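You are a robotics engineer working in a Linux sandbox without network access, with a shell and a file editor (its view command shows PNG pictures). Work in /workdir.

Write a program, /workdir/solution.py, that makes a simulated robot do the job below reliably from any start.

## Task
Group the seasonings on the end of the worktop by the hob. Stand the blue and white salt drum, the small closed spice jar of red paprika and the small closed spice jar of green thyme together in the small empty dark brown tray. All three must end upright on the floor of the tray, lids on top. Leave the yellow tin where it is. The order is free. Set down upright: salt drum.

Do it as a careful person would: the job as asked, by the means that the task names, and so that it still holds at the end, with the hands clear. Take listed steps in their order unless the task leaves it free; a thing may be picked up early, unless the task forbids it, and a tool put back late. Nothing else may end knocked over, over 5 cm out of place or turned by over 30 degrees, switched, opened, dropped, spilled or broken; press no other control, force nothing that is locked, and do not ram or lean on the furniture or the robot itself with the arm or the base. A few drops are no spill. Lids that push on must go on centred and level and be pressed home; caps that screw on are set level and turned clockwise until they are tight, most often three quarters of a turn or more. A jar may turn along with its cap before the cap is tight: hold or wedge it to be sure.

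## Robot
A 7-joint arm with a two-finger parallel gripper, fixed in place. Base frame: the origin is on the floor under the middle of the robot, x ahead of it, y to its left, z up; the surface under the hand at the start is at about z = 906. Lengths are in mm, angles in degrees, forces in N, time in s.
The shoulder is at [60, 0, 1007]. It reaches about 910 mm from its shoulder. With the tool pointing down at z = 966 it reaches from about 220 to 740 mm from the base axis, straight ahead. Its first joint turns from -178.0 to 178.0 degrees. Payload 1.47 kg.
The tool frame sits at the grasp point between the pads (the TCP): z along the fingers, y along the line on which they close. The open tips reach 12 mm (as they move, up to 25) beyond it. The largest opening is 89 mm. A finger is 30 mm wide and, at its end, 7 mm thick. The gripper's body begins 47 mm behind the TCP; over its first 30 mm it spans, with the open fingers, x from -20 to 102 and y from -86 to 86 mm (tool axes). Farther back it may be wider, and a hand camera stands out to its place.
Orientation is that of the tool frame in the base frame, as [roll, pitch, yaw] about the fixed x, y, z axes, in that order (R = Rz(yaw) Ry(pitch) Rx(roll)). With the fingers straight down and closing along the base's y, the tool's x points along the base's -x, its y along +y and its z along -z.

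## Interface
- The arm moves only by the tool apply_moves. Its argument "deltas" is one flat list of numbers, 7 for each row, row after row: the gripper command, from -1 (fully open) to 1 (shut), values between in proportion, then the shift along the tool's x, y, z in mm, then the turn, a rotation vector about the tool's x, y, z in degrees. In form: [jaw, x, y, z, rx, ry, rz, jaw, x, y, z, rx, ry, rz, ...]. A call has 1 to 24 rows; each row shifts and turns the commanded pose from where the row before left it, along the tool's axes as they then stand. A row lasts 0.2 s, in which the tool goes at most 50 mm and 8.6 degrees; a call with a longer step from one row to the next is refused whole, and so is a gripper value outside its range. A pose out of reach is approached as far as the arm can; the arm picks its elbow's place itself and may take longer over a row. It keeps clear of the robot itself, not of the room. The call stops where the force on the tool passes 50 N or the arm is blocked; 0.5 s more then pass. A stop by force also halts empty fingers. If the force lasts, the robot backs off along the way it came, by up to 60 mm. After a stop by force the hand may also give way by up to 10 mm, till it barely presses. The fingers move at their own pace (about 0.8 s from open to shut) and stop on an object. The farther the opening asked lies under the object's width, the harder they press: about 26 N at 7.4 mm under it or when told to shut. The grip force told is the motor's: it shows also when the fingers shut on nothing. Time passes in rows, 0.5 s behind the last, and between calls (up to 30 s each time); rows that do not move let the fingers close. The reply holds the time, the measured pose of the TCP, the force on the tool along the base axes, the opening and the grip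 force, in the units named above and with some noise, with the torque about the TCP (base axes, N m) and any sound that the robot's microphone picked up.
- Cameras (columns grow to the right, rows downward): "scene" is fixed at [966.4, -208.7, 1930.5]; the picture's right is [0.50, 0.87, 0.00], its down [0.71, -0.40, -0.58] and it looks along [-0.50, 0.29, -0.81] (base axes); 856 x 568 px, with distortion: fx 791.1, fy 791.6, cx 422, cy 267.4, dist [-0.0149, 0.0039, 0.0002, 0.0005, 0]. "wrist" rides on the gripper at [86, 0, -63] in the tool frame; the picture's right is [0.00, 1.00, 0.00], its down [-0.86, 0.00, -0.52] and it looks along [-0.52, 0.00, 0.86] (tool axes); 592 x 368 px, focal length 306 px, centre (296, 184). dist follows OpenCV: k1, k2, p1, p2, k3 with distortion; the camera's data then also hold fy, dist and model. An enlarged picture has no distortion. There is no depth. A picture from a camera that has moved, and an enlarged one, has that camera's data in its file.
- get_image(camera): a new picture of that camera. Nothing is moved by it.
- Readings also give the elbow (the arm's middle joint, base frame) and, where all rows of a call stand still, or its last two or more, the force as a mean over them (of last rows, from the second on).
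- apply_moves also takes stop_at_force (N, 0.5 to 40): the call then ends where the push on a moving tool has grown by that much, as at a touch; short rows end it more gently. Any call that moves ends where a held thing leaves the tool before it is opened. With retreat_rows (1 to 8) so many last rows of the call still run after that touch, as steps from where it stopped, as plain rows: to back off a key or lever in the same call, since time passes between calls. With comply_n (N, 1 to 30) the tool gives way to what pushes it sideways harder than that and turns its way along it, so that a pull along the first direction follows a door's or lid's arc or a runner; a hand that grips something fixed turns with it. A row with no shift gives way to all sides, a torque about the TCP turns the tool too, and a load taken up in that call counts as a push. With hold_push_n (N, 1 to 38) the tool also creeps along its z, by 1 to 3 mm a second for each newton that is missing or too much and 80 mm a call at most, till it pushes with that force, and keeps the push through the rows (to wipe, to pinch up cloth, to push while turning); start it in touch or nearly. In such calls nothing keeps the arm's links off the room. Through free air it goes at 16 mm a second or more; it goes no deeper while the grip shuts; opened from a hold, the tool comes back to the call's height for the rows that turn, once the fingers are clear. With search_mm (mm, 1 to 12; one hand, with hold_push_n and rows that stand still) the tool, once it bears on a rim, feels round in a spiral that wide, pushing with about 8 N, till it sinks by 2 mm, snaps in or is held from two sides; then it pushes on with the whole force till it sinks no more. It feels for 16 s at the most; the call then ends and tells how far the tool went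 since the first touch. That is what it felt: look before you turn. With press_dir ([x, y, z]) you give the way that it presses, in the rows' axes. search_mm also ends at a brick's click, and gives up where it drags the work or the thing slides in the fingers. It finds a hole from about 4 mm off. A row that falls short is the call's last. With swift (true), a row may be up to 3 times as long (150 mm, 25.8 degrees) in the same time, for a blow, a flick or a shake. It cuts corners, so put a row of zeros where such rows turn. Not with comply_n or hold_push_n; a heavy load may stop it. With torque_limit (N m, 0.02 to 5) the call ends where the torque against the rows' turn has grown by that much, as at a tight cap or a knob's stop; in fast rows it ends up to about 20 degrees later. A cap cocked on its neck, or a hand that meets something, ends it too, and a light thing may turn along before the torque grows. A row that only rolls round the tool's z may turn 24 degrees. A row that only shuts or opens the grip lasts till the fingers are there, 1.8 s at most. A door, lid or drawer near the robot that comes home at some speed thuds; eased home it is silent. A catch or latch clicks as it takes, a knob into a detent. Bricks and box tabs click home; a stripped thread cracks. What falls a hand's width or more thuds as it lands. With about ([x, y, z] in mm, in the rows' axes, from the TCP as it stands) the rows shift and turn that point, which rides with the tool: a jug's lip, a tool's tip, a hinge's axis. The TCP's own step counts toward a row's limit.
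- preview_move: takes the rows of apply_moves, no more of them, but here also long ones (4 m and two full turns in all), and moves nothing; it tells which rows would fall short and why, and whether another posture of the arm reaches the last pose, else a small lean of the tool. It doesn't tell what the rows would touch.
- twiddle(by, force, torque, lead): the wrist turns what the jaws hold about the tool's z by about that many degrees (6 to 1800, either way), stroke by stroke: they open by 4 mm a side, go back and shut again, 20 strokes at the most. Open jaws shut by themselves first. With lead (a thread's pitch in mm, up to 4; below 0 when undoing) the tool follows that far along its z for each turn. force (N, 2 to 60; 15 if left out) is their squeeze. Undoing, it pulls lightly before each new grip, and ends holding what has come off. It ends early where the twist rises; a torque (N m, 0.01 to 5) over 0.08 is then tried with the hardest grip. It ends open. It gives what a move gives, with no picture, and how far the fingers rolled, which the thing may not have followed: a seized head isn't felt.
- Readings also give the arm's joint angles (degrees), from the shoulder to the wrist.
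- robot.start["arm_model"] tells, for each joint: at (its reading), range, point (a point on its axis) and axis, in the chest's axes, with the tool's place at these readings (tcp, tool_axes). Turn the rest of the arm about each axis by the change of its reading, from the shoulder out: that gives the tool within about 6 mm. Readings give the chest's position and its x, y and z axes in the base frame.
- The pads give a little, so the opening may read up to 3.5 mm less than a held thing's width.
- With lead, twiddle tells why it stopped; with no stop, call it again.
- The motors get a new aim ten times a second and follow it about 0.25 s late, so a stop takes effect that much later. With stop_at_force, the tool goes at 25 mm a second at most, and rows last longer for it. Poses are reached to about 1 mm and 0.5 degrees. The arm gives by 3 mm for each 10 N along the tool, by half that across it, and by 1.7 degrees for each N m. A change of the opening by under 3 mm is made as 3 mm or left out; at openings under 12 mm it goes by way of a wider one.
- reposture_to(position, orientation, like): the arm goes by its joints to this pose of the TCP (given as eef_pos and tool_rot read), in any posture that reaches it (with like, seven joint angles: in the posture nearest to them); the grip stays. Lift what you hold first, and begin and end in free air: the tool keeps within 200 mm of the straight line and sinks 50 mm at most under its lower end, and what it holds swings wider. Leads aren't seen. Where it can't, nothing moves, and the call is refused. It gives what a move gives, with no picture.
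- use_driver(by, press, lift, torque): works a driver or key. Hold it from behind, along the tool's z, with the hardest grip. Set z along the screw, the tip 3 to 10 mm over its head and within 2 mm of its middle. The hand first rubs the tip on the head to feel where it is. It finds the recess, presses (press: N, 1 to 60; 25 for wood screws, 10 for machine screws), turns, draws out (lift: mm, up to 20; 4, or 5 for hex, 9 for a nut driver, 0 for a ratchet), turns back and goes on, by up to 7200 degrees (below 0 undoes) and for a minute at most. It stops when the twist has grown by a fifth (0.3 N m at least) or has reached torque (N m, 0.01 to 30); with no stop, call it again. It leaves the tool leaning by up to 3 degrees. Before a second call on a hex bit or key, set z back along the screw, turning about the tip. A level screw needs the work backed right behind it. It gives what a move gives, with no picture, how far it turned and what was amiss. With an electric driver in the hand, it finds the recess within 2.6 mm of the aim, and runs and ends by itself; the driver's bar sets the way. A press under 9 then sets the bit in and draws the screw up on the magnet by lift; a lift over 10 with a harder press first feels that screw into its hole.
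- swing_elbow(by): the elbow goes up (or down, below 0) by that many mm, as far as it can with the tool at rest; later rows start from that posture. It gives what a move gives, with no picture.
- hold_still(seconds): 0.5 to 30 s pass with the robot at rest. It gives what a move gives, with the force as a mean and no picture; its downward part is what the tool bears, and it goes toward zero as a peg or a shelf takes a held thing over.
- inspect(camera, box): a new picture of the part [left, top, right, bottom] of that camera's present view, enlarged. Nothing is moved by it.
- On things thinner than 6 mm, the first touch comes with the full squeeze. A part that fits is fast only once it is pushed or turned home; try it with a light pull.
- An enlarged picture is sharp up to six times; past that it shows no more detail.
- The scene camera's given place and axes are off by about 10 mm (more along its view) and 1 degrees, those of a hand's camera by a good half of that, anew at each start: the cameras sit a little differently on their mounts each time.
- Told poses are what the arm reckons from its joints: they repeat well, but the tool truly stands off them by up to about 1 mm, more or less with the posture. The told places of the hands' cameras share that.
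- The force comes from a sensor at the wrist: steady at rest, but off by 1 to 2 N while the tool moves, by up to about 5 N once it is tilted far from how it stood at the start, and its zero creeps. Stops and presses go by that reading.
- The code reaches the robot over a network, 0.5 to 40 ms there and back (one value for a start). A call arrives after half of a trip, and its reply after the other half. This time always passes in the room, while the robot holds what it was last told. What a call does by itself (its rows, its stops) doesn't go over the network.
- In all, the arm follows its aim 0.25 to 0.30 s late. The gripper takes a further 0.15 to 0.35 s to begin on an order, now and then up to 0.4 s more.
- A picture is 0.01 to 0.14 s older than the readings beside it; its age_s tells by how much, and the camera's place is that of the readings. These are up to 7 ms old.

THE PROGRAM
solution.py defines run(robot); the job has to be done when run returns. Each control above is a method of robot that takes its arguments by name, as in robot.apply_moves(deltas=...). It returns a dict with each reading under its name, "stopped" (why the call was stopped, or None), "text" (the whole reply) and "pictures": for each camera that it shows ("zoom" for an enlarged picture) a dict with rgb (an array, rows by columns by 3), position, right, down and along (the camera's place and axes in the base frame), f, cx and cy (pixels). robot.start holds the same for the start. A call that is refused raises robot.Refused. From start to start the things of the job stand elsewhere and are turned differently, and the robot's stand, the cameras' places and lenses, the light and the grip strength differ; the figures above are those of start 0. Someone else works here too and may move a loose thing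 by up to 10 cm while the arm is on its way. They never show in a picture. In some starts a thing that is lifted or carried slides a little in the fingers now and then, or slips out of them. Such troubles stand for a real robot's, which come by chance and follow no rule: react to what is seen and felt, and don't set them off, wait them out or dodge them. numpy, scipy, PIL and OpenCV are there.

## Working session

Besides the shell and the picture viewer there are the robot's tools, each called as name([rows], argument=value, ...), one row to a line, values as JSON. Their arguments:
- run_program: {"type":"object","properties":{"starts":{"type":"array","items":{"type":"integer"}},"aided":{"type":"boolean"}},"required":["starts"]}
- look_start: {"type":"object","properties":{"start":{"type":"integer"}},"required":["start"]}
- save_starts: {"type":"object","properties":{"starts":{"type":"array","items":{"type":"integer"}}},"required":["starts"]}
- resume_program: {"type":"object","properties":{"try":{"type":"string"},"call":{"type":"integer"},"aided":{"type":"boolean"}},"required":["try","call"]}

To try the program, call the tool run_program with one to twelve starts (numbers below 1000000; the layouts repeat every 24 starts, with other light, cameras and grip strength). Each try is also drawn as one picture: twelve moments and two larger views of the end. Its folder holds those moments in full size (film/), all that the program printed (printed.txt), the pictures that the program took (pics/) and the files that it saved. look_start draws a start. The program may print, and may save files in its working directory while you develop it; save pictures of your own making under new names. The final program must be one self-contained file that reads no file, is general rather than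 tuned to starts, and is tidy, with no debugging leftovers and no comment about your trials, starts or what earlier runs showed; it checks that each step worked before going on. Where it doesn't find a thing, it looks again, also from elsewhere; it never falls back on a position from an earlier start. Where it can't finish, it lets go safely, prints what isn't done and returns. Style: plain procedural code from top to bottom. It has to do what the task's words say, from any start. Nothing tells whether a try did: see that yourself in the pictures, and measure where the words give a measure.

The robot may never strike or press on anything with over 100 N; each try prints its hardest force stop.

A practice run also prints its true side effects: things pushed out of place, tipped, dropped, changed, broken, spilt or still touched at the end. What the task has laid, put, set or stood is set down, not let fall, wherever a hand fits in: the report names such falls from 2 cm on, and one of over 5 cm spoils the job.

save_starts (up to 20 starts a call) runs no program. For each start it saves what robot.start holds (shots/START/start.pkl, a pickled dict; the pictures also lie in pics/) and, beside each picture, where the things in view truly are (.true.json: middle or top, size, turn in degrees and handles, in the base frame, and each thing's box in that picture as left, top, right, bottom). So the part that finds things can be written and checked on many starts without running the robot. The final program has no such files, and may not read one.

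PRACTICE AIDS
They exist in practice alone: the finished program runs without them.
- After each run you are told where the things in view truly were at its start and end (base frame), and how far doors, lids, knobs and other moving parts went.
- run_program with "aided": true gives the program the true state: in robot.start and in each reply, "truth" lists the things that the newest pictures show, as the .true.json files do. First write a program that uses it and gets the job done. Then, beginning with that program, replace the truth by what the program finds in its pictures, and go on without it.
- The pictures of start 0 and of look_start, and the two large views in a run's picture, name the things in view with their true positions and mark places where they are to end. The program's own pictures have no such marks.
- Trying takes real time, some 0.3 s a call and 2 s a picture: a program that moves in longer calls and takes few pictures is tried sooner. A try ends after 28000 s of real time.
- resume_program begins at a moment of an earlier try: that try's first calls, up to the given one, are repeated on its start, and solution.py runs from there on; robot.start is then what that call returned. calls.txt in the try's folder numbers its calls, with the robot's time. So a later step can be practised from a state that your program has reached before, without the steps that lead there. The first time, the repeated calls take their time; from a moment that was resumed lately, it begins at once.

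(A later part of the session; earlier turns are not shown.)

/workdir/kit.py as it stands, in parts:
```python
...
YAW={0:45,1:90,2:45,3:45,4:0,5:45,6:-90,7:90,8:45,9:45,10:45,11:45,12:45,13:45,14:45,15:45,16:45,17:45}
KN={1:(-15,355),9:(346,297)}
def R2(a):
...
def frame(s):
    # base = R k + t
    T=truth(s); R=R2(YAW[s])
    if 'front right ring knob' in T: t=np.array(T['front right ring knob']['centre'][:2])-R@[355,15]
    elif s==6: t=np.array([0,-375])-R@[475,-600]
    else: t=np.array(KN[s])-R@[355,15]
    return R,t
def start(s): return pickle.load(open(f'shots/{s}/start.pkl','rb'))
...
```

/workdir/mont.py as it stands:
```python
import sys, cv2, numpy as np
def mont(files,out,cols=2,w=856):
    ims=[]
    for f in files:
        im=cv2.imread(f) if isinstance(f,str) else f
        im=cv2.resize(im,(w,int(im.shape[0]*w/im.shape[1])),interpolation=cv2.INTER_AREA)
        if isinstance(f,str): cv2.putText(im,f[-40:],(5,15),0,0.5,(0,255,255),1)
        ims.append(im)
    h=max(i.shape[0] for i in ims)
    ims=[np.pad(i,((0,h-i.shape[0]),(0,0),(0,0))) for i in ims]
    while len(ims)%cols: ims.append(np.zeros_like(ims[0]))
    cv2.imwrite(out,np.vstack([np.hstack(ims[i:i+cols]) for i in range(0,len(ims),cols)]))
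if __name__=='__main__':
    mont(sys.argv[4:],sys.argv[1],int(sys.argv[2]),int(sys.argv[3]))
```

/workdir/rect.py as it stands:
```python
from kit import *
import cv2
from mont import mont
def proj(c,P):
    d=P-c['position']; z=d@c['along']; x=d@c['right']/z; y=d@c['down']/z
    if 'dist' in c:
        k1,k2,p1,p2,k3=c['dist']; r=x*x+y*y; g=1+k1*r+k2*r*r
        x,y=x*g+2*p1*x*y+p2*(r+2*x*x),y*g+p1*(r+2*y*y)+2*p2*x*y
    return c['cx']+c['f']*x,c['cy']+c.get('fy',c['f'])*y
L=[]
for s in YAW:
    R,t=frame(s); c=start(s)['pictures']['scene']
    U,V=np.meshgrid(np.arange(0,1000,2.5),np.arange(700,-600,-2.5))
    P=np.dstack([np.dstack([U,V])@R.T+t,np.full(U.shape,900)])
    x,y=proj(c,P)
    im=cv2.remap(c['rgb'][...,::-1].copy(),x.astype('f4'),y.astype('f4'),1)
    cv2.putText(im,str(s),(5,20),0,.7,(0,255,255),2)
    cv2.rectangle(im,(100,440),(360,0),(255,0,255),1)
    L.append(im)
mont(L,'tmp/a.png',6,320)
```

View /workdir/tmp/a.png

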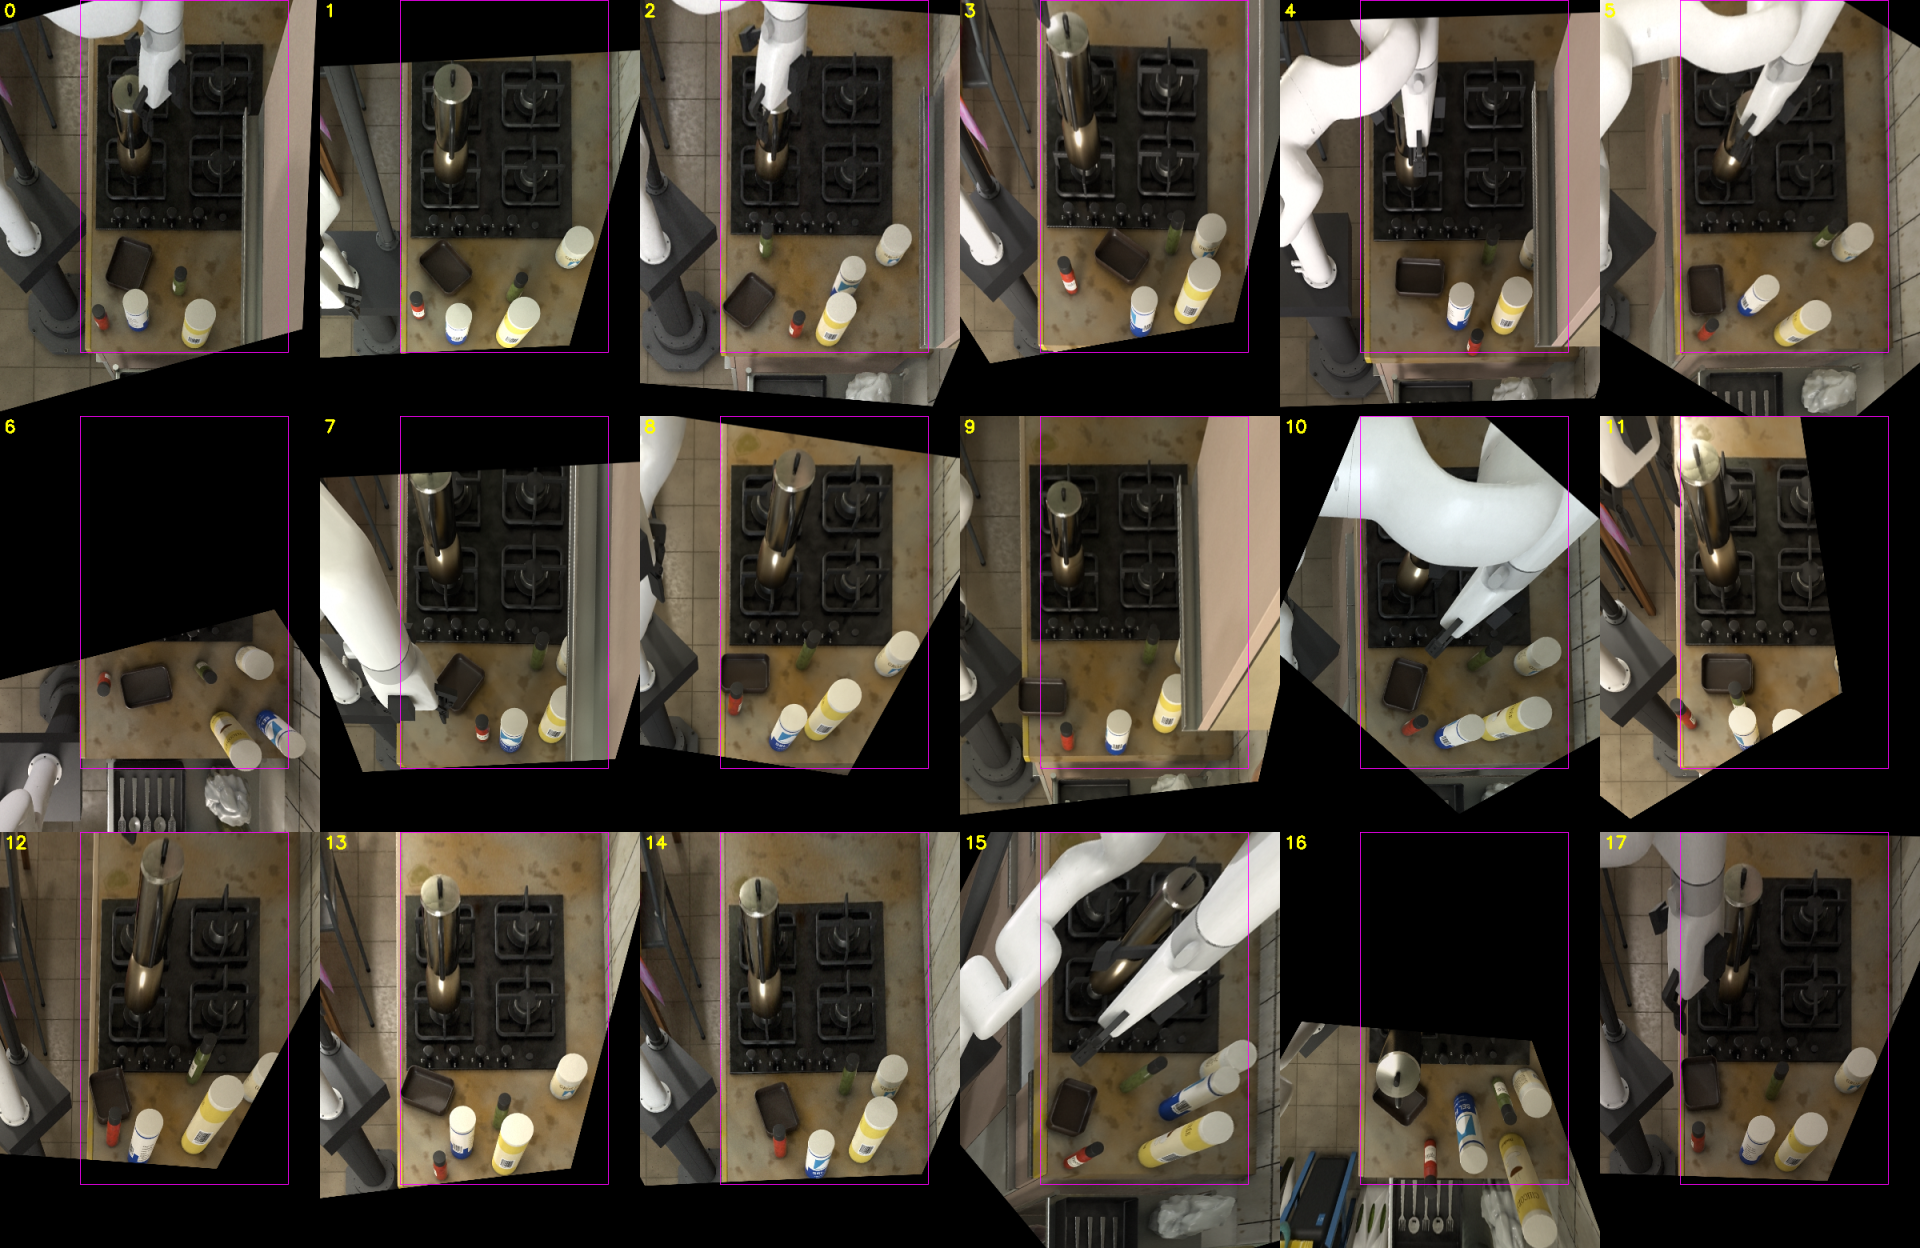

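```bash
cd /workdir; sed -i "s/9:(346,297)/9:(311,262)/" kit.py; cat > col.py <<'E'
from kit import *
import cv2
from mont import mont
exec(open('rect.py').read().split('L=[]')[0])
L=[]
for s in YAW:
    R,t=frame(s); c=start(s)['pictures']['scene']
    U,V=np.meshgrid(np.arange(0,1000,2.5),np.arange(700,-600,-2.5))
    P=np.dstack([np.dstack([U,V])@R.T+t,np.full(U.shape,900)])
    x,y=proj(c,P)
    im=cv2.remap(cv2.GaussianBlur(c['rgb'],(0,0),0.8),x.astype('f4'),y.astype('f4'),1).astype('f4')
    ok=im.sum(2)>0
    l=np.log(im+8)
    rg=l[...,0]-l[...,1]; gb=l[...,1]-l[...,2]
    def st(m): m=m&ok; return np.round([np.median(im[m].mean(1)),np.median(rg[m]),np.median(gb[m])],2).tolist() if m.any() else None
    ye=np.where(ok&(U>220)&(U<300)&(V>-350)&(V<-100),gb,-1); m=(ye==ye.max(1,keepdims=True))&(ye>0)
    print(s,'top',st((U>300)&(U<750)&(V>-360)&(V<-60)),'hob',st((U>320)&(U<750)&(V>-10)&(V<500)),'floor',st((U<200)&(V<-200)),'strip',st(m))
    o=np.dstack([np.clip(l.mean(2)*90-280,0,255),np.clip(gb*250,0,255),np.clip(rg*400+50,0,255)]).astype('u1')
    L.append(o)
mont(L,'tmp/a.png',6,320)
E
python3 col.py
```

```text
0 top [67.0, 0.11999999731779099, 0.3100000023841858] hob [19.329999923706055, 0.0, 0.11999999731779099] floor [84.66999816894531, 0.07000000029802322, 0.20000000298023224] strip [104.83000183105469, 0.10999999940395355, 0.7300000190734863]
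1 top [84.0, 0.10000000149011612, 0.30000001192092896] hob [25.670000076293945, 0.0, 0.10999999940395355] floor [90.66999816894531, 0.0, 0.05999999865889549] strip [130.0, 0.09000000357627869, 0.7300000190734863]
2 top [87.33000183105469, 0.14000000059604645, 0.27000001072883606] hob [26.0, 0.029999999329447746, 0.05999999865889549] floor [72.66999816894531, 0.019999999552965164, 0.019999999552965164] strip [124.33000183105469, 0.11999999731779099, 0.6299999952316284]
3 top [88.0, 0.15000000596046448, 0.2800000011920929] hob [26.0, 0.05000000074505806, 0.11999999731779099] floor [113.0, 0.10999999940395355, 0.2199999988079071] strip [128.6699981689453, 0.12999999523162842, 0.75]
4 top [64.66999816894531, 0.1599999964237213, 0.2800000011920929] hob [19.329999923706055, 0.05000000074505806, 0.07999999821186066] floor [65.33000183105469, 0.03999999910593033, 0.05000000074505806] strip [104.66999816894531, 0.1599999964237213, 0.7200000286102295]
5 top [77.33000183105469, 0.17000000178813934, 0.33000001311302185] hob [26.0, 0.05000000074505806, 0.10000000149011612] floor [76.33000183105469, 0.05999999865889549, 0.14000000059604645] strip [110.66999816894531, 0.15000000596046448, 0.7799999713897705]
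6 top [78.66999816894531, 0.1599999964237213, 0.28999999165534973] hob [19.0, 0.07000000029802322, 0.10999999940395355] floor [100.0, 0.03999999910593033, 0.029999999329447746] strip [91.66999816894531, 0.15000000596046448, 0.699999988079071]
7 top [75.33000183105469, 0.11999999731779099, 0.28999999165534973] hob [21.329999923706055, 0.029999999329447746, 0.14000000059604645] floor [77.66999816894531, 0.03999999910593033, 0.10999999940395355] strip [90.0, 0.03999999910593033, 0.17000000178813934]
8 top [91.66999816894531, 0.15000000596046448, 0.3199999928474426] hob [27.0, 0.05000000074505806, 0.14000000059604645] floor [50.0, 0.029999999329447746, 0.07999999821186066] strip [115.33000183105469, 0.14000000059604645, 0.8399999737739563]
9 top [75.66999816894531, 0.1599999964237213, 0.3799999952316284] hob [20.670000076293945, 0.05000000074505806, 0.17000000178813934] floor [69.66999816894531, 0.03999999910593033, 0.10999999940395355] strip [55.33000183105469, 0.14000000059604645, 0.3799999952316284]
10 top [64.66999816894531, 0.10999999940395355, 0.27000001072883606] hob [198.6699981689453, -0.029999999329447746, 0.0] floor [91.0, 0.07999999821186066, 0.11999999731779099] strip [97.5, 0.10000000149011612, 0.7300000190734863]
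11 top [101.0, 0.1599999964237213, 0.30000001192092896] hob [29.329999923706055, 0.07000000029802322, 0.18000000715255737] floor [127.66999816894531, 0.11999999731779099, 0.25] strip [130.3300018310547, 0.1599999964237213, 0.6600000262260437]
12 top [74.0, 0.17000000178813934, 0.36000001430511475] hob [25.670000076293945, 0.05999999865889549, 0.15000000596046448] floor [58.33000183105469, 0.03999999910593033, 0.07000000029802322] strip [97.33000183105469, 0.1599999964237213, 0.7699999809265137]
13 top [110.0, 0.14000000059604645, 0.28999999165534973] hob [34.0, 0.05000000074505806, 0.11999999731779099] floor [74.66999816894531, 0.03999999910593033, 0.07000000029802322] strip [149.5, 0.12999999523162842, 0.699999988079071]
14 top [89.66999816894531, 0.11999999731779099, 0.28999999165534973] hob [27.670000076293945, 0.029999999329447746, 0.10999999940395355] floor [81.0, 0.019999999552965164, 0.05999999865889549] strip [124.0, 0.10999999940395355, 0.6800000071525574]
15 top [70.66999816894531, 0.12999999523162842, 0.30000001192092896] hob [38.66999816894531, 0.009999999776482582, 0.05999999865889549] floor [83.66999816894531, 0.03999999910593033, 0.11999999731779099] strip [98.33000183105469, 0.12999999523162842, 0.9599999785423279]
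16 top [72.33000183105469, 0.12999999523162842, 0.28999999165534973] hob [17.0, 0.05000000074505806, 0.17000000178813934] floor [53.33000183105469, 0.019999999552965164, 0.09000000357627869] strip [113.66999816894531, 0.10999999940395355, 0.5699999928474426]
17 top [65.33000183105469, 0.1599999964237213, 0.28999999165534973] hob [16.670000076293945, 0.07000000029802322, 0.10000000149011612] floor [36.0, 0.05999999865889549, 0.07000000029802322] strip [87.0, 0.1599999964237213, 0.7300000190734863]
```

View /workdir/tmp/a.png

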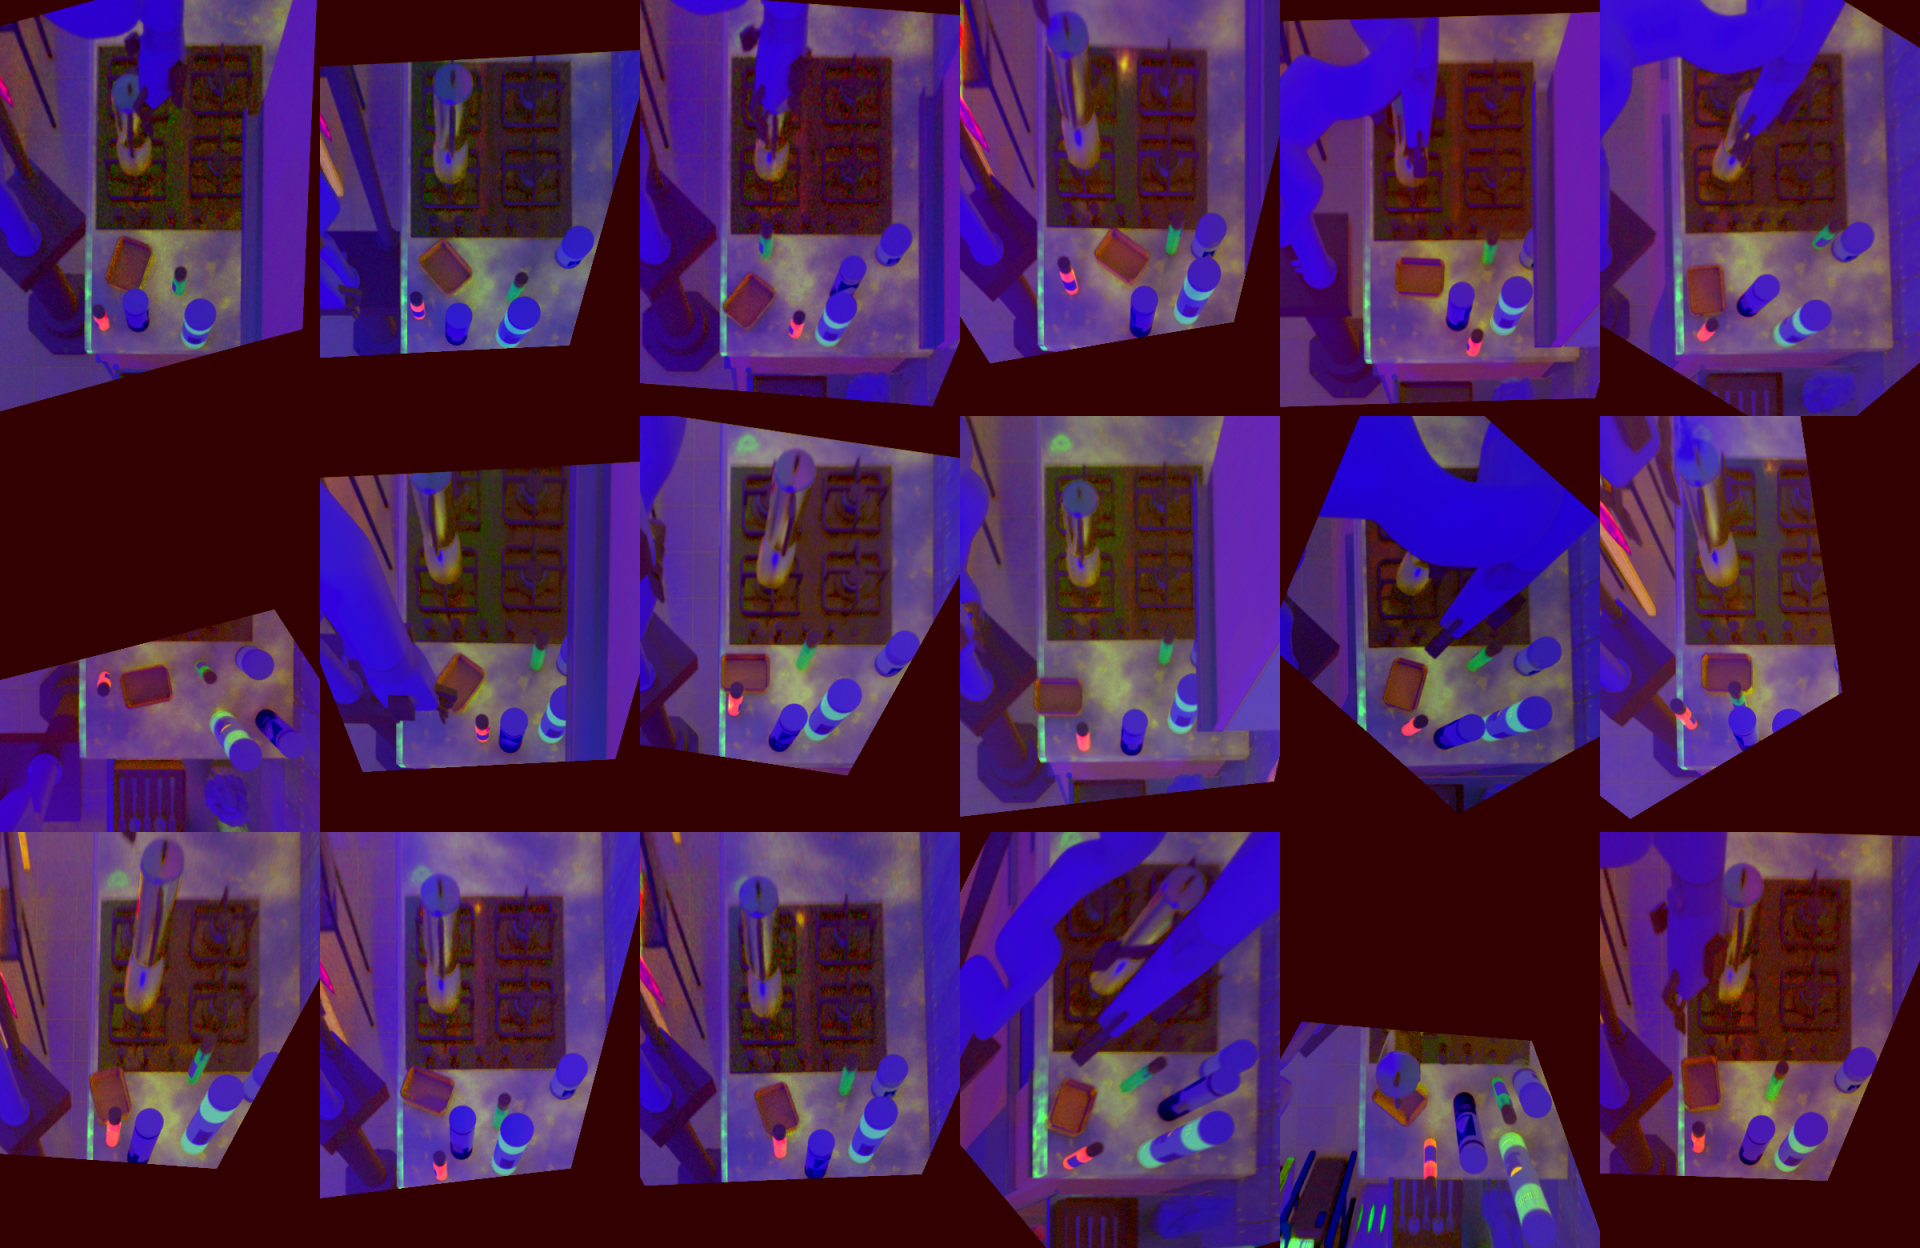

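```bash
cd /workdir; mkdir -p parts; cat > parts/base0.py <<'E'
import numpy as np, cv2, pickle, time
from scipy.spatial.transform import Rotation
TOP=900.0
def rotvec(v): return Rotation.from_rotvec(np.radians(v)).as_matrix()
def rot2(a):
    a=np.radians(a); return np.array([[np.cos(a),-np.sin(a)],[np.sin(a),np.cos(a)]])
def project(c,P):
    d=P-c['position']; z=d@c['along']; zz=np.maximum(z,1e-3); x=d@c['right']/zz; y=d@c['down']/zz
    if 'dist' in c:
        k1,k2,p1,p2,k3=c['dist']; r=np.minimum(x*x+y*y,2); g=1+k1*r+k2*r*r
        x,y=x*g+2*p1*x*y+p2*(r+2*x*x),y*g+p1*(r+2*y*y)+2*p2*x*y
    return np.stack([c['cx']+c['f']*x,c['cy']+c.get('fy',c['f'])*y],-1)
def ramp(x,a,b): return np.clip((x-a)/(b-a),0,1)
def surf(c):
    im=cv2.GaussianBlur(c['rgb'].astype('f4'),(0,0),1.0); l=np.log(im+8)
    rg=l[...,0]-l[...,1]; gb=l[...,1]-l[...,2]; v=im.mean(2)
    ref=np.median(v[(gb>0.22)&(gb<0.5)&(rg>0.05)&(rg<0.3)&(v>40)])
    tan=ramp(gb,0.16,0.25)*ramp(gb,0.7,0.55)*ramp(rg,0.02,0.07)*ramp(rg,0.4,0.3)*ramp(v/ref,0.45,0.6)
    dark=ramp(v/ref,0.6,0.42)
    yel=ramp(gb,0.45,0.62)*ramp(rg,0.3,0.2)*ramp(v/ref,0.7,0.9)
    return np.dstack([tan,dark,yel]).astype('f4')
ZONES=[((20,640,0,365),(1,-0.2,0)),((40,540,365,930),(-1,0.6,0)),((545,640,365,930),(0.5,-0.5,0)),
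       ((0,20,0,365),(0,0,10)),((-110,-10,-100,900),(-0.7,0,-1)),((0,640,-110,-10),(-0.7,0,-1)),((20,80,0,365),(0,0,-1))]
def find_worktop(views):
    g=np.arange(-1500,1500,5.0); X,Y=np.meshgrid(g,g)
    acc=0;n=0
    for c in views:
        px=project(c,np.dstack([X,Y,np.full(X.shape,TOP)])).astype('f4')
        f=surf(c); f=cv2.remap(np.dstack([f,np.ones(f.shape[:2],'f4')]),px,None,1)
        acc=acc+f
    F=acc[...,:3]/np.maximum(acc[...,3:],1)
    def at(a,step):
        gg=np.arange(-1300,1500,step); U,V=np.meshgrid(gg,gg)
        m=((np.dstack([U,V])@rot2(a).T+1500)/5).astype('f4')
        f=cv2.remap(Fb if step>5 else F,m,None,1)
        K=np.zeros((int(1040/step),int(750/step),3),'f4')
        for (u0,u1,v0,v1),w in ZONES:
            K[int((v0+110)/step):int((v1+110)/step),int((u0+110)/step):int((u1+110)/step)]+=w
        S=cv2.matchTemplate(f,K,cv2.TM_CCORR)*step*step/1e4
        u,v=U[:S.shape[0],:S.shape[1]]+110-step/2,V[:S.shape[0],:S.shape[1]]+110-step/2
        d=np.hypot(u+250,v+200)
        S[(d>950)|((u<0)&(v<0))]=-1e9
        i=np.unravel_index(S.argmax(),S.shape)
        return S[i],a,rot2(a)@[u[i],v[i]]
    Fb=cv2.blur(F,(2,2))
    res=[at(a,10.0) for a in range(0,360,3)]
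    b=max(res,key=lambda r:r[0])
    other=max(r[0] for r in res if abs((r[1]-b[1]+180)%360-180)>20)
    b=max((at(a,5.0) for a in b[1]+np.arange(-2,2.1,1)),key=lambda r:r[0])
    return b,other
E
cat > t1.py <<'E'
from kit import *
exec(open('parts/base0.py').read())
for s in YAW:
    R,t=frame(s); c=start(s)['pictures']['scene']; t0=time.time()
    (sc,a,o),other=find_worktop([c])
    mid=o+rot2(a)@[250,200]
    print(s,round(sc,1),round(other,1),(a-YAW[s]+180)%360-180,(R.T@(mid-t)-[250,200]).round(),round(time.time()-t0,2))
E
python3 t1.py
```

```text
0 25.7 17.8 0.0 [ 268. -388.] 1.28
1 30.5 18.1 0.0 [ 252. -408.] 1.24
2 33.0 21.1 0.0 [ 248. -408.] 1.26
3 29.0 17.3 1.0 [ 238. -383.] 1.29
4 27.8 19.3 1.0 [ 261. -424.] 1.24
5 34.0 18.8 1.0 [ 237. -399.] 1.2
6 19.2 12.8 0.0 [ 248. -368.] 1.24
7 23.8 18.1 0.0 [ 238. -382.] 1.26
8 25.2 18.0 0.0 [ 248. -383.] 1.24
9 25.0 18.8 1.0 [ 241. -383.] 1.21
10 21.8 13.8 1.0 [ 247. -388.] 1.27
11 20.6 15.4 2.0 [ 236. -383.] 1.25
12 18.8 16.6 0.0 [ 268. -423.] 1.19
13 27.3 16.7 2.0 [ 237. -413.] 1.19
14 26.2 16.2 3.0 [ 250. -422.] 1.27
15 25.0 15.3 -1.0 [ 248. -372.] 1.21
16 15.1 13.9 173.0 [  99. -403.] 1.05
17 30.4 21.4 0.0 [ 242. -383.] 1.09
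```

```bash
cd /workdir; cat > parts/kin0.py <<'E'
DOWN=np.diag([1.,-1,-1])
def tool_pose(r): return np.array(r['eef_pos'],float),Rotation.from_euler('xyz',r['tool_rot'],degrees=True).as_matrix()
def attitude(lean,lean_to,heading):
    a=np.radians(lean_to)
    return rotvec(lean*np.array([np.sin(a),-np.cos(a),0]))@rotvec([0,0,heading])@DOWN
def fk(M,q):
    R=np.eye(3); t=np.zeros(3); P=[];A=[]
    for p,a,d in zip(np.array(M['point']),np.array(M['axis']),np.array(q)-M['at']):
        P.append(R@p+t);A.append(R@a)
        r=rotvec(a/np.linalg.norm(a)*d); t=R@(p-r@p)+t; R=R@r
    o=np.array([0,0,1007.])
    return R@M['tcp']+t+o,R@np.array(M['tool_axes']).T,np.array(P)+o,np.array(A)
def ik(M,p,R,q=None):
    if q is None:
        az=np.degrees(np.arctan2(p[1],p[0]-60)); h=np.degrees(np.arctan2(R[1,0],R[0,0]))
        q=np.array([az,10,0,80,0,90,(az-h+180)%360-180.])
    q=np.array(q,float)
    for i in range(60):
        p1,R1,P,A=fk(M,q)
        e=np.r_[(p-p1)/300,Rotation.from_matrix(R@R1.T).as_rotvec()]
        if np.abs(e).max()<1e-4: return q
        J=np.vstack([np.cross(A,p1-P).T/300,A.T]); J[:,2]=0
        d=J.T@np.linalg.solve(J@J.T+1e-4*np.eye(6),e); q+=np.degrees(d*min(1,0.4/np.abs(d).max()))
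    return None
LOG=[]
class Rec:
    def __init__(s,r): s.r=r; s.start=r.start; s.Refused=r.Refused; s.last=r.start; LOG.append(('start',{},r.start))
    def __getattr__(s,n):
        def f(**k):
            o=getattr(s.r,n)(**k); LOG.append((n,k,o))
            if 'eef_pos' in o: s.last=o
            return o
        return f
def line(robot,p,R,jaw,step=30,turn=7,**k):
    p0,R0=tool_pose(robot.last); w=np.degrees(Rotation.from_matrix(R0.T@R).as_rotvec())
    n=int(max(1,np.ceil(np.linalg.norm(p-p0)/step),np.ceil(np.linalg.norm(w)/turn)))
    rows=[[jaw,*((R0@rotvec(w*i/n)).T@(p-p0)/n),*(w/n)] for i in range(n)]
    for i in range(0,n,24):
        r=robot.apply_moves(deltas=[float(x) for row in rows[i:i+24] for x in row],**k)
        if r['stopped']: break
    p1,R1=tool_pose(r)
    print('line',np.round(p),'err',np.round(p1-p,1),np.round(np.degrees(Rotation.from_matrix(R@R1.T).as_rotvec()),2),r['joint angles'],r['stopped'],r['ft_force'],r['width'],r['t'])
    return r
E
cat > parts/exp1.py <<'E'
def run(robot):
    robot=Rec(robot)
    try: go(robot)
    finally: pickle.dump(LOG,open('log.pkl','wb'))
def go(robot):
    M=robot.start['arm_model']; print(robot.start.keys())
    (sc,a,o),_=find_worktop([robot.start['pictures']['scene']])
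    W=lambda u,v,z: np.r_[o+rot2(a)@[u,v],z]
    p,R=tool_pose(robot.start)
    r=line(robot,np.r_[p[:2],1235],R,-1); print(r['text'],r.keys(),r.get('pictures',{}).keys())
    p=W(150,200,1220); az=np.degrees(np.arctan2(p[1],p[0]-60))
    R=attitude(30,az,az); q=ik(M,p,R); print(q)
    r=robot.reposture_to(position=p.tolist(),orientation=Rotation.from_matrix(R).as_euler('xyz',degrees=True).tolist(),like=q.tolist()); print(r['text'])
    def look():
        r=robot.get_image(camera='wrist'); return r
    print(look()['text'])
    for u,v,z,lean,dh in [(250,200,1200,30,0),(220,130,1170,25,60),(220,250,1170,25,-60),(130,200,1200,0,120),(130,200,1200,0,160),(130,200,1200,0,60),(130,200,1200,0,-30),(130,200,1200,0,-100),(130,200,1200,0,-160),(130,200,1200,0,-80),(130,200,1220,30,0)]:
        p=W(u,v,z); az=np.degrees(np.arctan2(p[1],p[0]-60)); R=attitude(lean,az,az+dh); print('ik',ik(M,p,R))
        line(robot,p,R,-1); look()
    for v,z in[(150,1250),(330,1300),(0,1180)]:
        p=W(120,v,z); az=np.degrees(np.arctan2(p[1],p[0]-60)); R=attitude(100,az*0.5+a*0.5,az*0.5+a*0.5)
        print(robot.last['joint angles'],ik(M,p,R))
        line(robot,p,R,-1); look()
    for j in (-0.5,0,0.5,1):
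        robot.apply_moves(deltas=[j,0,0,0,0,0,0]); print(look()['text'])
E
cat parts/base0.py parts/kin0.py parts/exp1.py > solution.py
```

```text
(no output)
```

run_program(starts=[2], aided=true)

```text
start 2: the program ran to its end; ended at 51 s after 40 calls; force stops 0; side effects: none; picture: runs/003_start2/film.png
truly, at the start (base frame, mm): blue salt drum middle [699.0, 262.0, 962.0], turned 53.0 degrees; condiment tray top [515.0, 36.0, 904.0], turned -174.0 degrees; paprika spice jar middle [681.0, 76.0, 947.0], turned -45.0 degrees; thyme spice jar middle [436.0, 189.0, 947.0], turned -46.0 degrees; moka pot lid middle [279.0, 364.0, 1122.0], turned to -0.0 degrees (shut 0.0, open 100.0); moka pot top middle [295.0, 348.0, 1068.0], turned -45.0 degrees; moka pot boiler middle [279.0, 364.0, 980.0], turned -45.0 degrees; front left ring knob middle [403.0, 283.0, 922.0], turned to 0.0 degrees (shut 0.0, open 160.0); front right ring knob middle [346.0, 226.0, 922.0], turned to 0.0 degrees (shut 0.0, open 160.0); back right ring knob middle [460.0, 339.0, 922.0], turned to 0.0 degrees (shut 0.0, open 160.0); back left ring knob middle [516.0, 396.0, 922.0], turned to 0.0 degrees (shut 0.0, open 160.0); condiment tray middle [515.0, 36.0, 912.0], turned -174.0 degrees; hob spark button middle [571.0, 450.0, 907.0], slid to -0.0 (shut 0.0, open 2.0); yellow chicory tin middle [758.0, 147.0, 975.0], turned -95.0 degrees
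truly, at the end (base frame, mm): blue salt drum middle [699.0, 262.0, 962.0], turned 53.0 degrees; paprika spice jar middle [681.0, 76.0, 947.0], turned -45.0 degrees; thyme spice jar middle [436.0, 189.0, 947.0], turned -46.0 degrees; yellow chicory tin middle [758.0, 147.0, 975.0], turned -95.0 degrees; condiment tray middle [515.0, 36.0, 912.0], turned -174.0 degrees; black cutlery tray middle [866.0, -124.0, 842.0], turned -45.0 degrees; table fork middle [863.0, -127.0, 826.0], turned -45.0 degrees; table spoon middle [894.0, -97.0, 828.0], turned -45.0 degrees; table fork middle [924.0, -66.0, 826.0], turned -45.0 degrees
truly, parts that move: moka pot lid turns from 0 (shut) to 100 (open) degrees: -0 at the start, -0 to -0 on the way, -0 at the end; front left ring knob turns from 0 (shut) to 160 (open) degrees: 0 at the start, 0 to 0 on the way, 0 at the end; front right ring knob turns from 0 (shut) to 160 (open) degrees: 0 at the start, 0 to 0 on the way, 0 at the end; back right ring knob turns from 0 (shut) to 160 (open) degrees: 0 at the start, 0 to 0 on the way, 0 at the end; back left ring knob turns from 0 (shut) to 160 (open) degrees: 0 at the start, 0 to 0 on the way, 0 at the end; hob spark button slides from 0 (shut) to 2 (open) mm: -0 at the start, -0 to -0 on the way, -0 at the end; candle drawer slides from 0 (shut) to 384 (open) mm: 0 at the start, 0 to 0 on the way, 0 at the end
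0.04] [11.0, 4.2, -0.7, 72.9, 0.3, 102.8, -160.2] None [0.0, 0.3, 0.0] 88.8 20.6
ik [ 1.04551952e+01  4.39299041e+00  0.00000000e+00  7.27624437e+01
  5.89042059e-03  1.02843860e+02 -5.99965813e+01]
line [ 520.   85. 1200.] err [ 0.3 -0.6  0.3] [0.13 0.06 0.16] [13.2, 4.4, -2.9, 72.7, 0.1, 102.9, -60.0] None [0.1, 0.4, 0.1] 88.8 24.1
ik [1.04540312e+01 4.40353111e+00 0.00000000e+00 7.27494140e+01
 5.88848354e-03 1.02846349e+02 3.00022543e+01]
line [ 520.   85. 1200.] err [-0.4  0.   0.1] [ 0.15 -0.16  0.06] [15.2, 4.5, -5.1, 72.5, 0.3, 103.1, 29.8] None [0.0, 0.2, -0.2] 88.8 27.3
ik [1.04493238e+01 4.40329265e+00 0.00000000e+00 7.27497085e+01
 5.88853157e-03 1.02846294e+02 9.99975469e+01]
line [ 520.   85. 1200.] err [ 0.6 -0.1  0.4] [-0.1  -0.2  -0.24] [16.7, 4.7, -6.9, 72.3, 0.7, 103.2, 99.3] None [0.0, 0.3, -0.3] 88.8 29.8
ik [1.04476907e+01 4.39631222e+00 0.00000000e+00 7.27583372e+01
 5.88981646e-03 1.02844647e+02 1.59995914e+02]
line [ 520.   85. 1200.] err [-0.7  0.2  0.2] [0.33 0.43 0.26] [18.2, 3.8, -8.0, 73.6, 0.1, 102.2, 160.0] None [0.0, -0.1, 0.0] 88.8 32.2
ik [1.04505990e+01 4.40447434e+00 0.00000000e+00 7.27482477e+01
 5.88831319e-03 1.02846573e+02 7.99988221e+01]
line [ 520.   85. 1200.] err [-0.  -0.6  0.5] [-0.37 -0.14 -0.34] [15.2, 4.5, -5.4, 72.6, 0.8, 103.0, 79.2] None [-0.2, 0.1, 0.1] 88.8 35.1
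ik [ 1.04554520e+01 -2.16274268e+01  0.00000000e+00  1.08335464e+02
  5.79867114e-03  6.32912039e+01  3.77831635e-03]
line [ 520.   85. 1220.] err [ 0.3 -0.1 -0.3] [0.2  0.34 0.21] [28.2, -22.5, -13.1, 108.6, -8.3, 63.4, 6.1] None [0.0, 0.1, -0.2] 88.8 38.3
[28.2, -22.5, -13.1, 108.6, -8.3, 63.4, 6.1] [  -3.35732862  -32.64652116    0.          139.24547539 -228.46301923
   38.64058167  226.76119542]
line [ 548.   42. 1250.] err [ 0.6  0.5 -0.2] [ 0.01 -0.22 -0.02] [69.0, -46.8, -61.0, 148.8, -19.7, -36.4, -22.6] None [0.6, -0.2, 0.2] 88.8 41.0
[69.0, -46.8, -61.0, 148.8, -19.7, -36.4, -22.6] [  27.58989611  -52.27585704    0.          140.91010284 -220.52496711
   11.40887934  221.27946915]
line [ 421.  170. 1300.] err [ 0.6 -0.4  0. ] [ 0.06 -0.2   0.09] [49.5, -50.9, -21.7, 159.3, -4.7, -30.1, -12.3] None [0.5, -0.1, -0.1] 88.8 43.0
[49.5, -50.9, -21.7, 159.3, -4.7, -30.1, -12.3] [ -16.84054855   -6.19868515    0.          126.98481195 -226.364477
   53.61846099  219.15709313]
line [ 654.  -64. 1180.] err [0.6 1.5 0.5] [-0.1   0.18 -0.36] [90.9, -59.3, -90.0, 130.8, -34.1, -34.4, -30.2] None [0.3, 0.7, 0.0] 88.8 46.0
taken
taken
taken
taken
```

```bash
cd /workdir; ls runs/003_start2 runs/003_start2/pics | head -70; head -50 runs/003_start2/printed.txt; python3 -c "
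import pickle,cv2
from mont import mont
L=pickle.load(open('runs/003_start2/log.pkl','rb'))
mont([o['pictures']['wrist']['rgb'][...,::-1].copy() for n,k,o in L if n=='get_image'],'tmp/a.png',4,480)
print([o for n,k,o in L if n=='get_image'][0].keys())
"
```

```text
runs/003_start2:
calls.txt
film
film.png
log.pkl
pics
printed.txt
solution.py

runs/003_start2/pics:
000_scene.json
000_scene.png
000_wrist.json
000_wrist.png
004_wrist.json
004_wrist.png
006_wrist.json
006_wrist.png
008_wrist.json
008_wrist.png
011_wrist.json
011_wrist.png
015_wrist.json
015_wrist.png
017_wrist.json
017_wrist.png
020_wrist.json
020_wrist.png
022_wrist.json
022_wrist.png
025_wrist.json
025_wrist.png
027_wrist.json
027_wrist.png
030_wrist.json
030_wrist.png
032_wrist.json
032_wrist.png
035_wrist.json
035_wrist.png
037_wrist.json
037_wrist.png
039_wrist.json
039_wrist.png
042_wrist.json
042_wrist.png
044_wrist.json
044_wrist.png
046_wrist.json
046_wrist.png
048_wrist.json
048_wrist.png
dict_keys(['stopped', 'text', 't', 'eef_pos', 'tool_rot', 'ft_force', 'moment', 'width', 'grip_force', 'joint angles', 'elbow', 'chest position', 'chest axes', 'truth', 'pictures', 'arm_model'])
line [ 390.  250. 1235.] err [ 0.1  0.1 -0.7] [0. 0. 0.] [36.1, -3.3, 1.0, 75.5, 0.1, 107.9, -142.9] None [0.1, 0.2, -0.2] 88.8 2.0
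t: 2.0
eef_pos: [389.7, 250.0, 1234.3]
tool_rot: [-180.0, 0.0, 180.0]
ft_force: [0.1, 0.2, -0.2]
moment: [-0.02, 0.01, -0.01]
width: 88.8
grip_force: 0.1
joint angles: [36.1, -3.3, 1.0, 75.5, 0.1, 107.9, -142.9]
elbow: [88.1, 22.1, 1303.0]
joints allow a turn about the tool's z of: [310.0, -30.0]
chest position: [0.2, -0.0, 1007.0]
chest axes: [[1.0, 0.0, 0.0], [0.0, 1.0, 0.0], [0.0, 0.0, 1.0]] dict_keys(['stopped', 'text', 't', 'eef_pos', 'tool_rot', 'ft_force', 'moment', 'width', 'grip_force', 'joint angles', 'elbow', "joints allow a turn about the tool's z of", 'chest position', 'chest axes', 'truth', 'pictures']) dict_keys([])
[ 1.17977537e+01 -1.85349643e+01  0.00000000e+00  1.05709960e+02
  5.77665387e-03  6.28243271e+01  3.76821843e-03]
t: 5.5
eef_pos: [533.7, 99.1, 1219.6]
tool_rot: [180.0, -29.9, 11.7]
ft_force: [0.0, 0.3, -0.2]
moment: [-0.04, -0.01, -0.02]
width: 88.8
grip_force: 0.2
joint angles: [11.6, -18.5, 0.1, 105.7, 0.1, 62.8, 0.0]
elbow: [17.8, -8.9, 1302.0]
chest position: [0.2, -0.0, 1007.0]
chest axes: [[1.0, 0.0, 0.0], [0.0, 1.0, 0.0], [0.0, 0.0, 1.0]]
taken
ik [ 1.73063108e+01 -2.85334449e+00  0.00000000e+00  9.35163637e+01
  5.64884918e-03  5.93363007e+01  3.74570029e-03]
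line [ 605.  170. 1200.] err [-0.2  0.3  1.8] [ 0.02  0.22 -0.04] [14.1, -2.9, 3.2, 93.4, 0.1, 59.3, -0.1] None [0.2, -0.2, 0.4] 88.8 6.8
ik [ 9.80186869e+00  2.02716634e+00  0.00000000e+00  9.02836733e+01
  5.79474896e-03  6.26884571e+01 -5.99965607e+01]
line [ 633.   99. 1170.] err [-0.4 -0.6 -1.5] [ 0.1  -0.02 -0.11] [10.4, 1.9, -0.7, 90.6, 0.0, 62.5, -60.1] None [-0.1, 0.2, 0.0] 88.8 9.0
ik [ 2.06370534e+01 -9.80295493e+00  0.00000000e+00  1.03219121e+02
  7.50277778e-03  6.15831591e+01  5.99996552e+01]
line [ 548.  184. 1170.] err [0.1 0.5 0.1] [-0.15 -0.    0.14] [11.9, -9.9, 7.8, 103.2, 1.9, 61.6, 58.9] None [-0.2, 0.5, -0.1] 88.8 12.8
ik [ 1.04515230e+01  4.38958816e+00  0.00000000e+00  7.27666487e+01
  5.89104952e-03  1.02843058e+02 -1.20000253e+02]
line [ 520.   85. 1200.] err [0.8 0.2 0.8] [-0.02 -0.28 -0.24] [12.6, 5.0, -2.4, 71.8, 0.3, 103.5, -120.4] None [-0.1, 0.1, -0.1] 88.8 18.8
ik [ 1.04489464e+01  4.39165770e+00  0.00000000e+00  7.27640905e+01
  5.89067123e-03  1.02843547e+02 -1.60002830e+02]
line [ 520.   85. 1200.] err [-0.5 -0.2  0.4] [-0.2   0.03 -0.04] [11.0, 4.2, -0.7, 72.9, 0.3, 102.8, -160.2] None [0.0, 0.3, 0.0] 88.8 20.6
ik [ 1.04551952e+01  4.39299041e+00  0.00000000e+00  7.27624437e+01
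  5.89042059e-03  1.02843860e+02 -5.99965813e+01]
line [ 520.   85. 1200.] err [ 0.3 -0.6  0.3] [0.13 0.06 0.16] [13.2, 4.4, -2.9, 72.7, 0.1, 102.9, -60.0] None [0.1, 0.4, 0.1] 88.8 24.1
ik [1.04540312e+01 4.40353111e+00 0.00000000e+00 7.27494140e+01
 5.88848354e-03 1.02846349e+02 3.00022543e+01]
line [ 520.   85. 1200.] err [-0.4  0.   0.1] [ 0.15 -0.16  0.06] [15.2, 4.5, -5.1, 72.5, 0.3, 103.1, 29.8] None [0.0, 0.2, -0.2] 88.8 27.3
ik [1.04493238e+01 4.40329265e+00 0.00000000e+00 7.27497085e+01
dict_keys(['stopped', 'text', 'taken', 'truth', 'pictures'])
```

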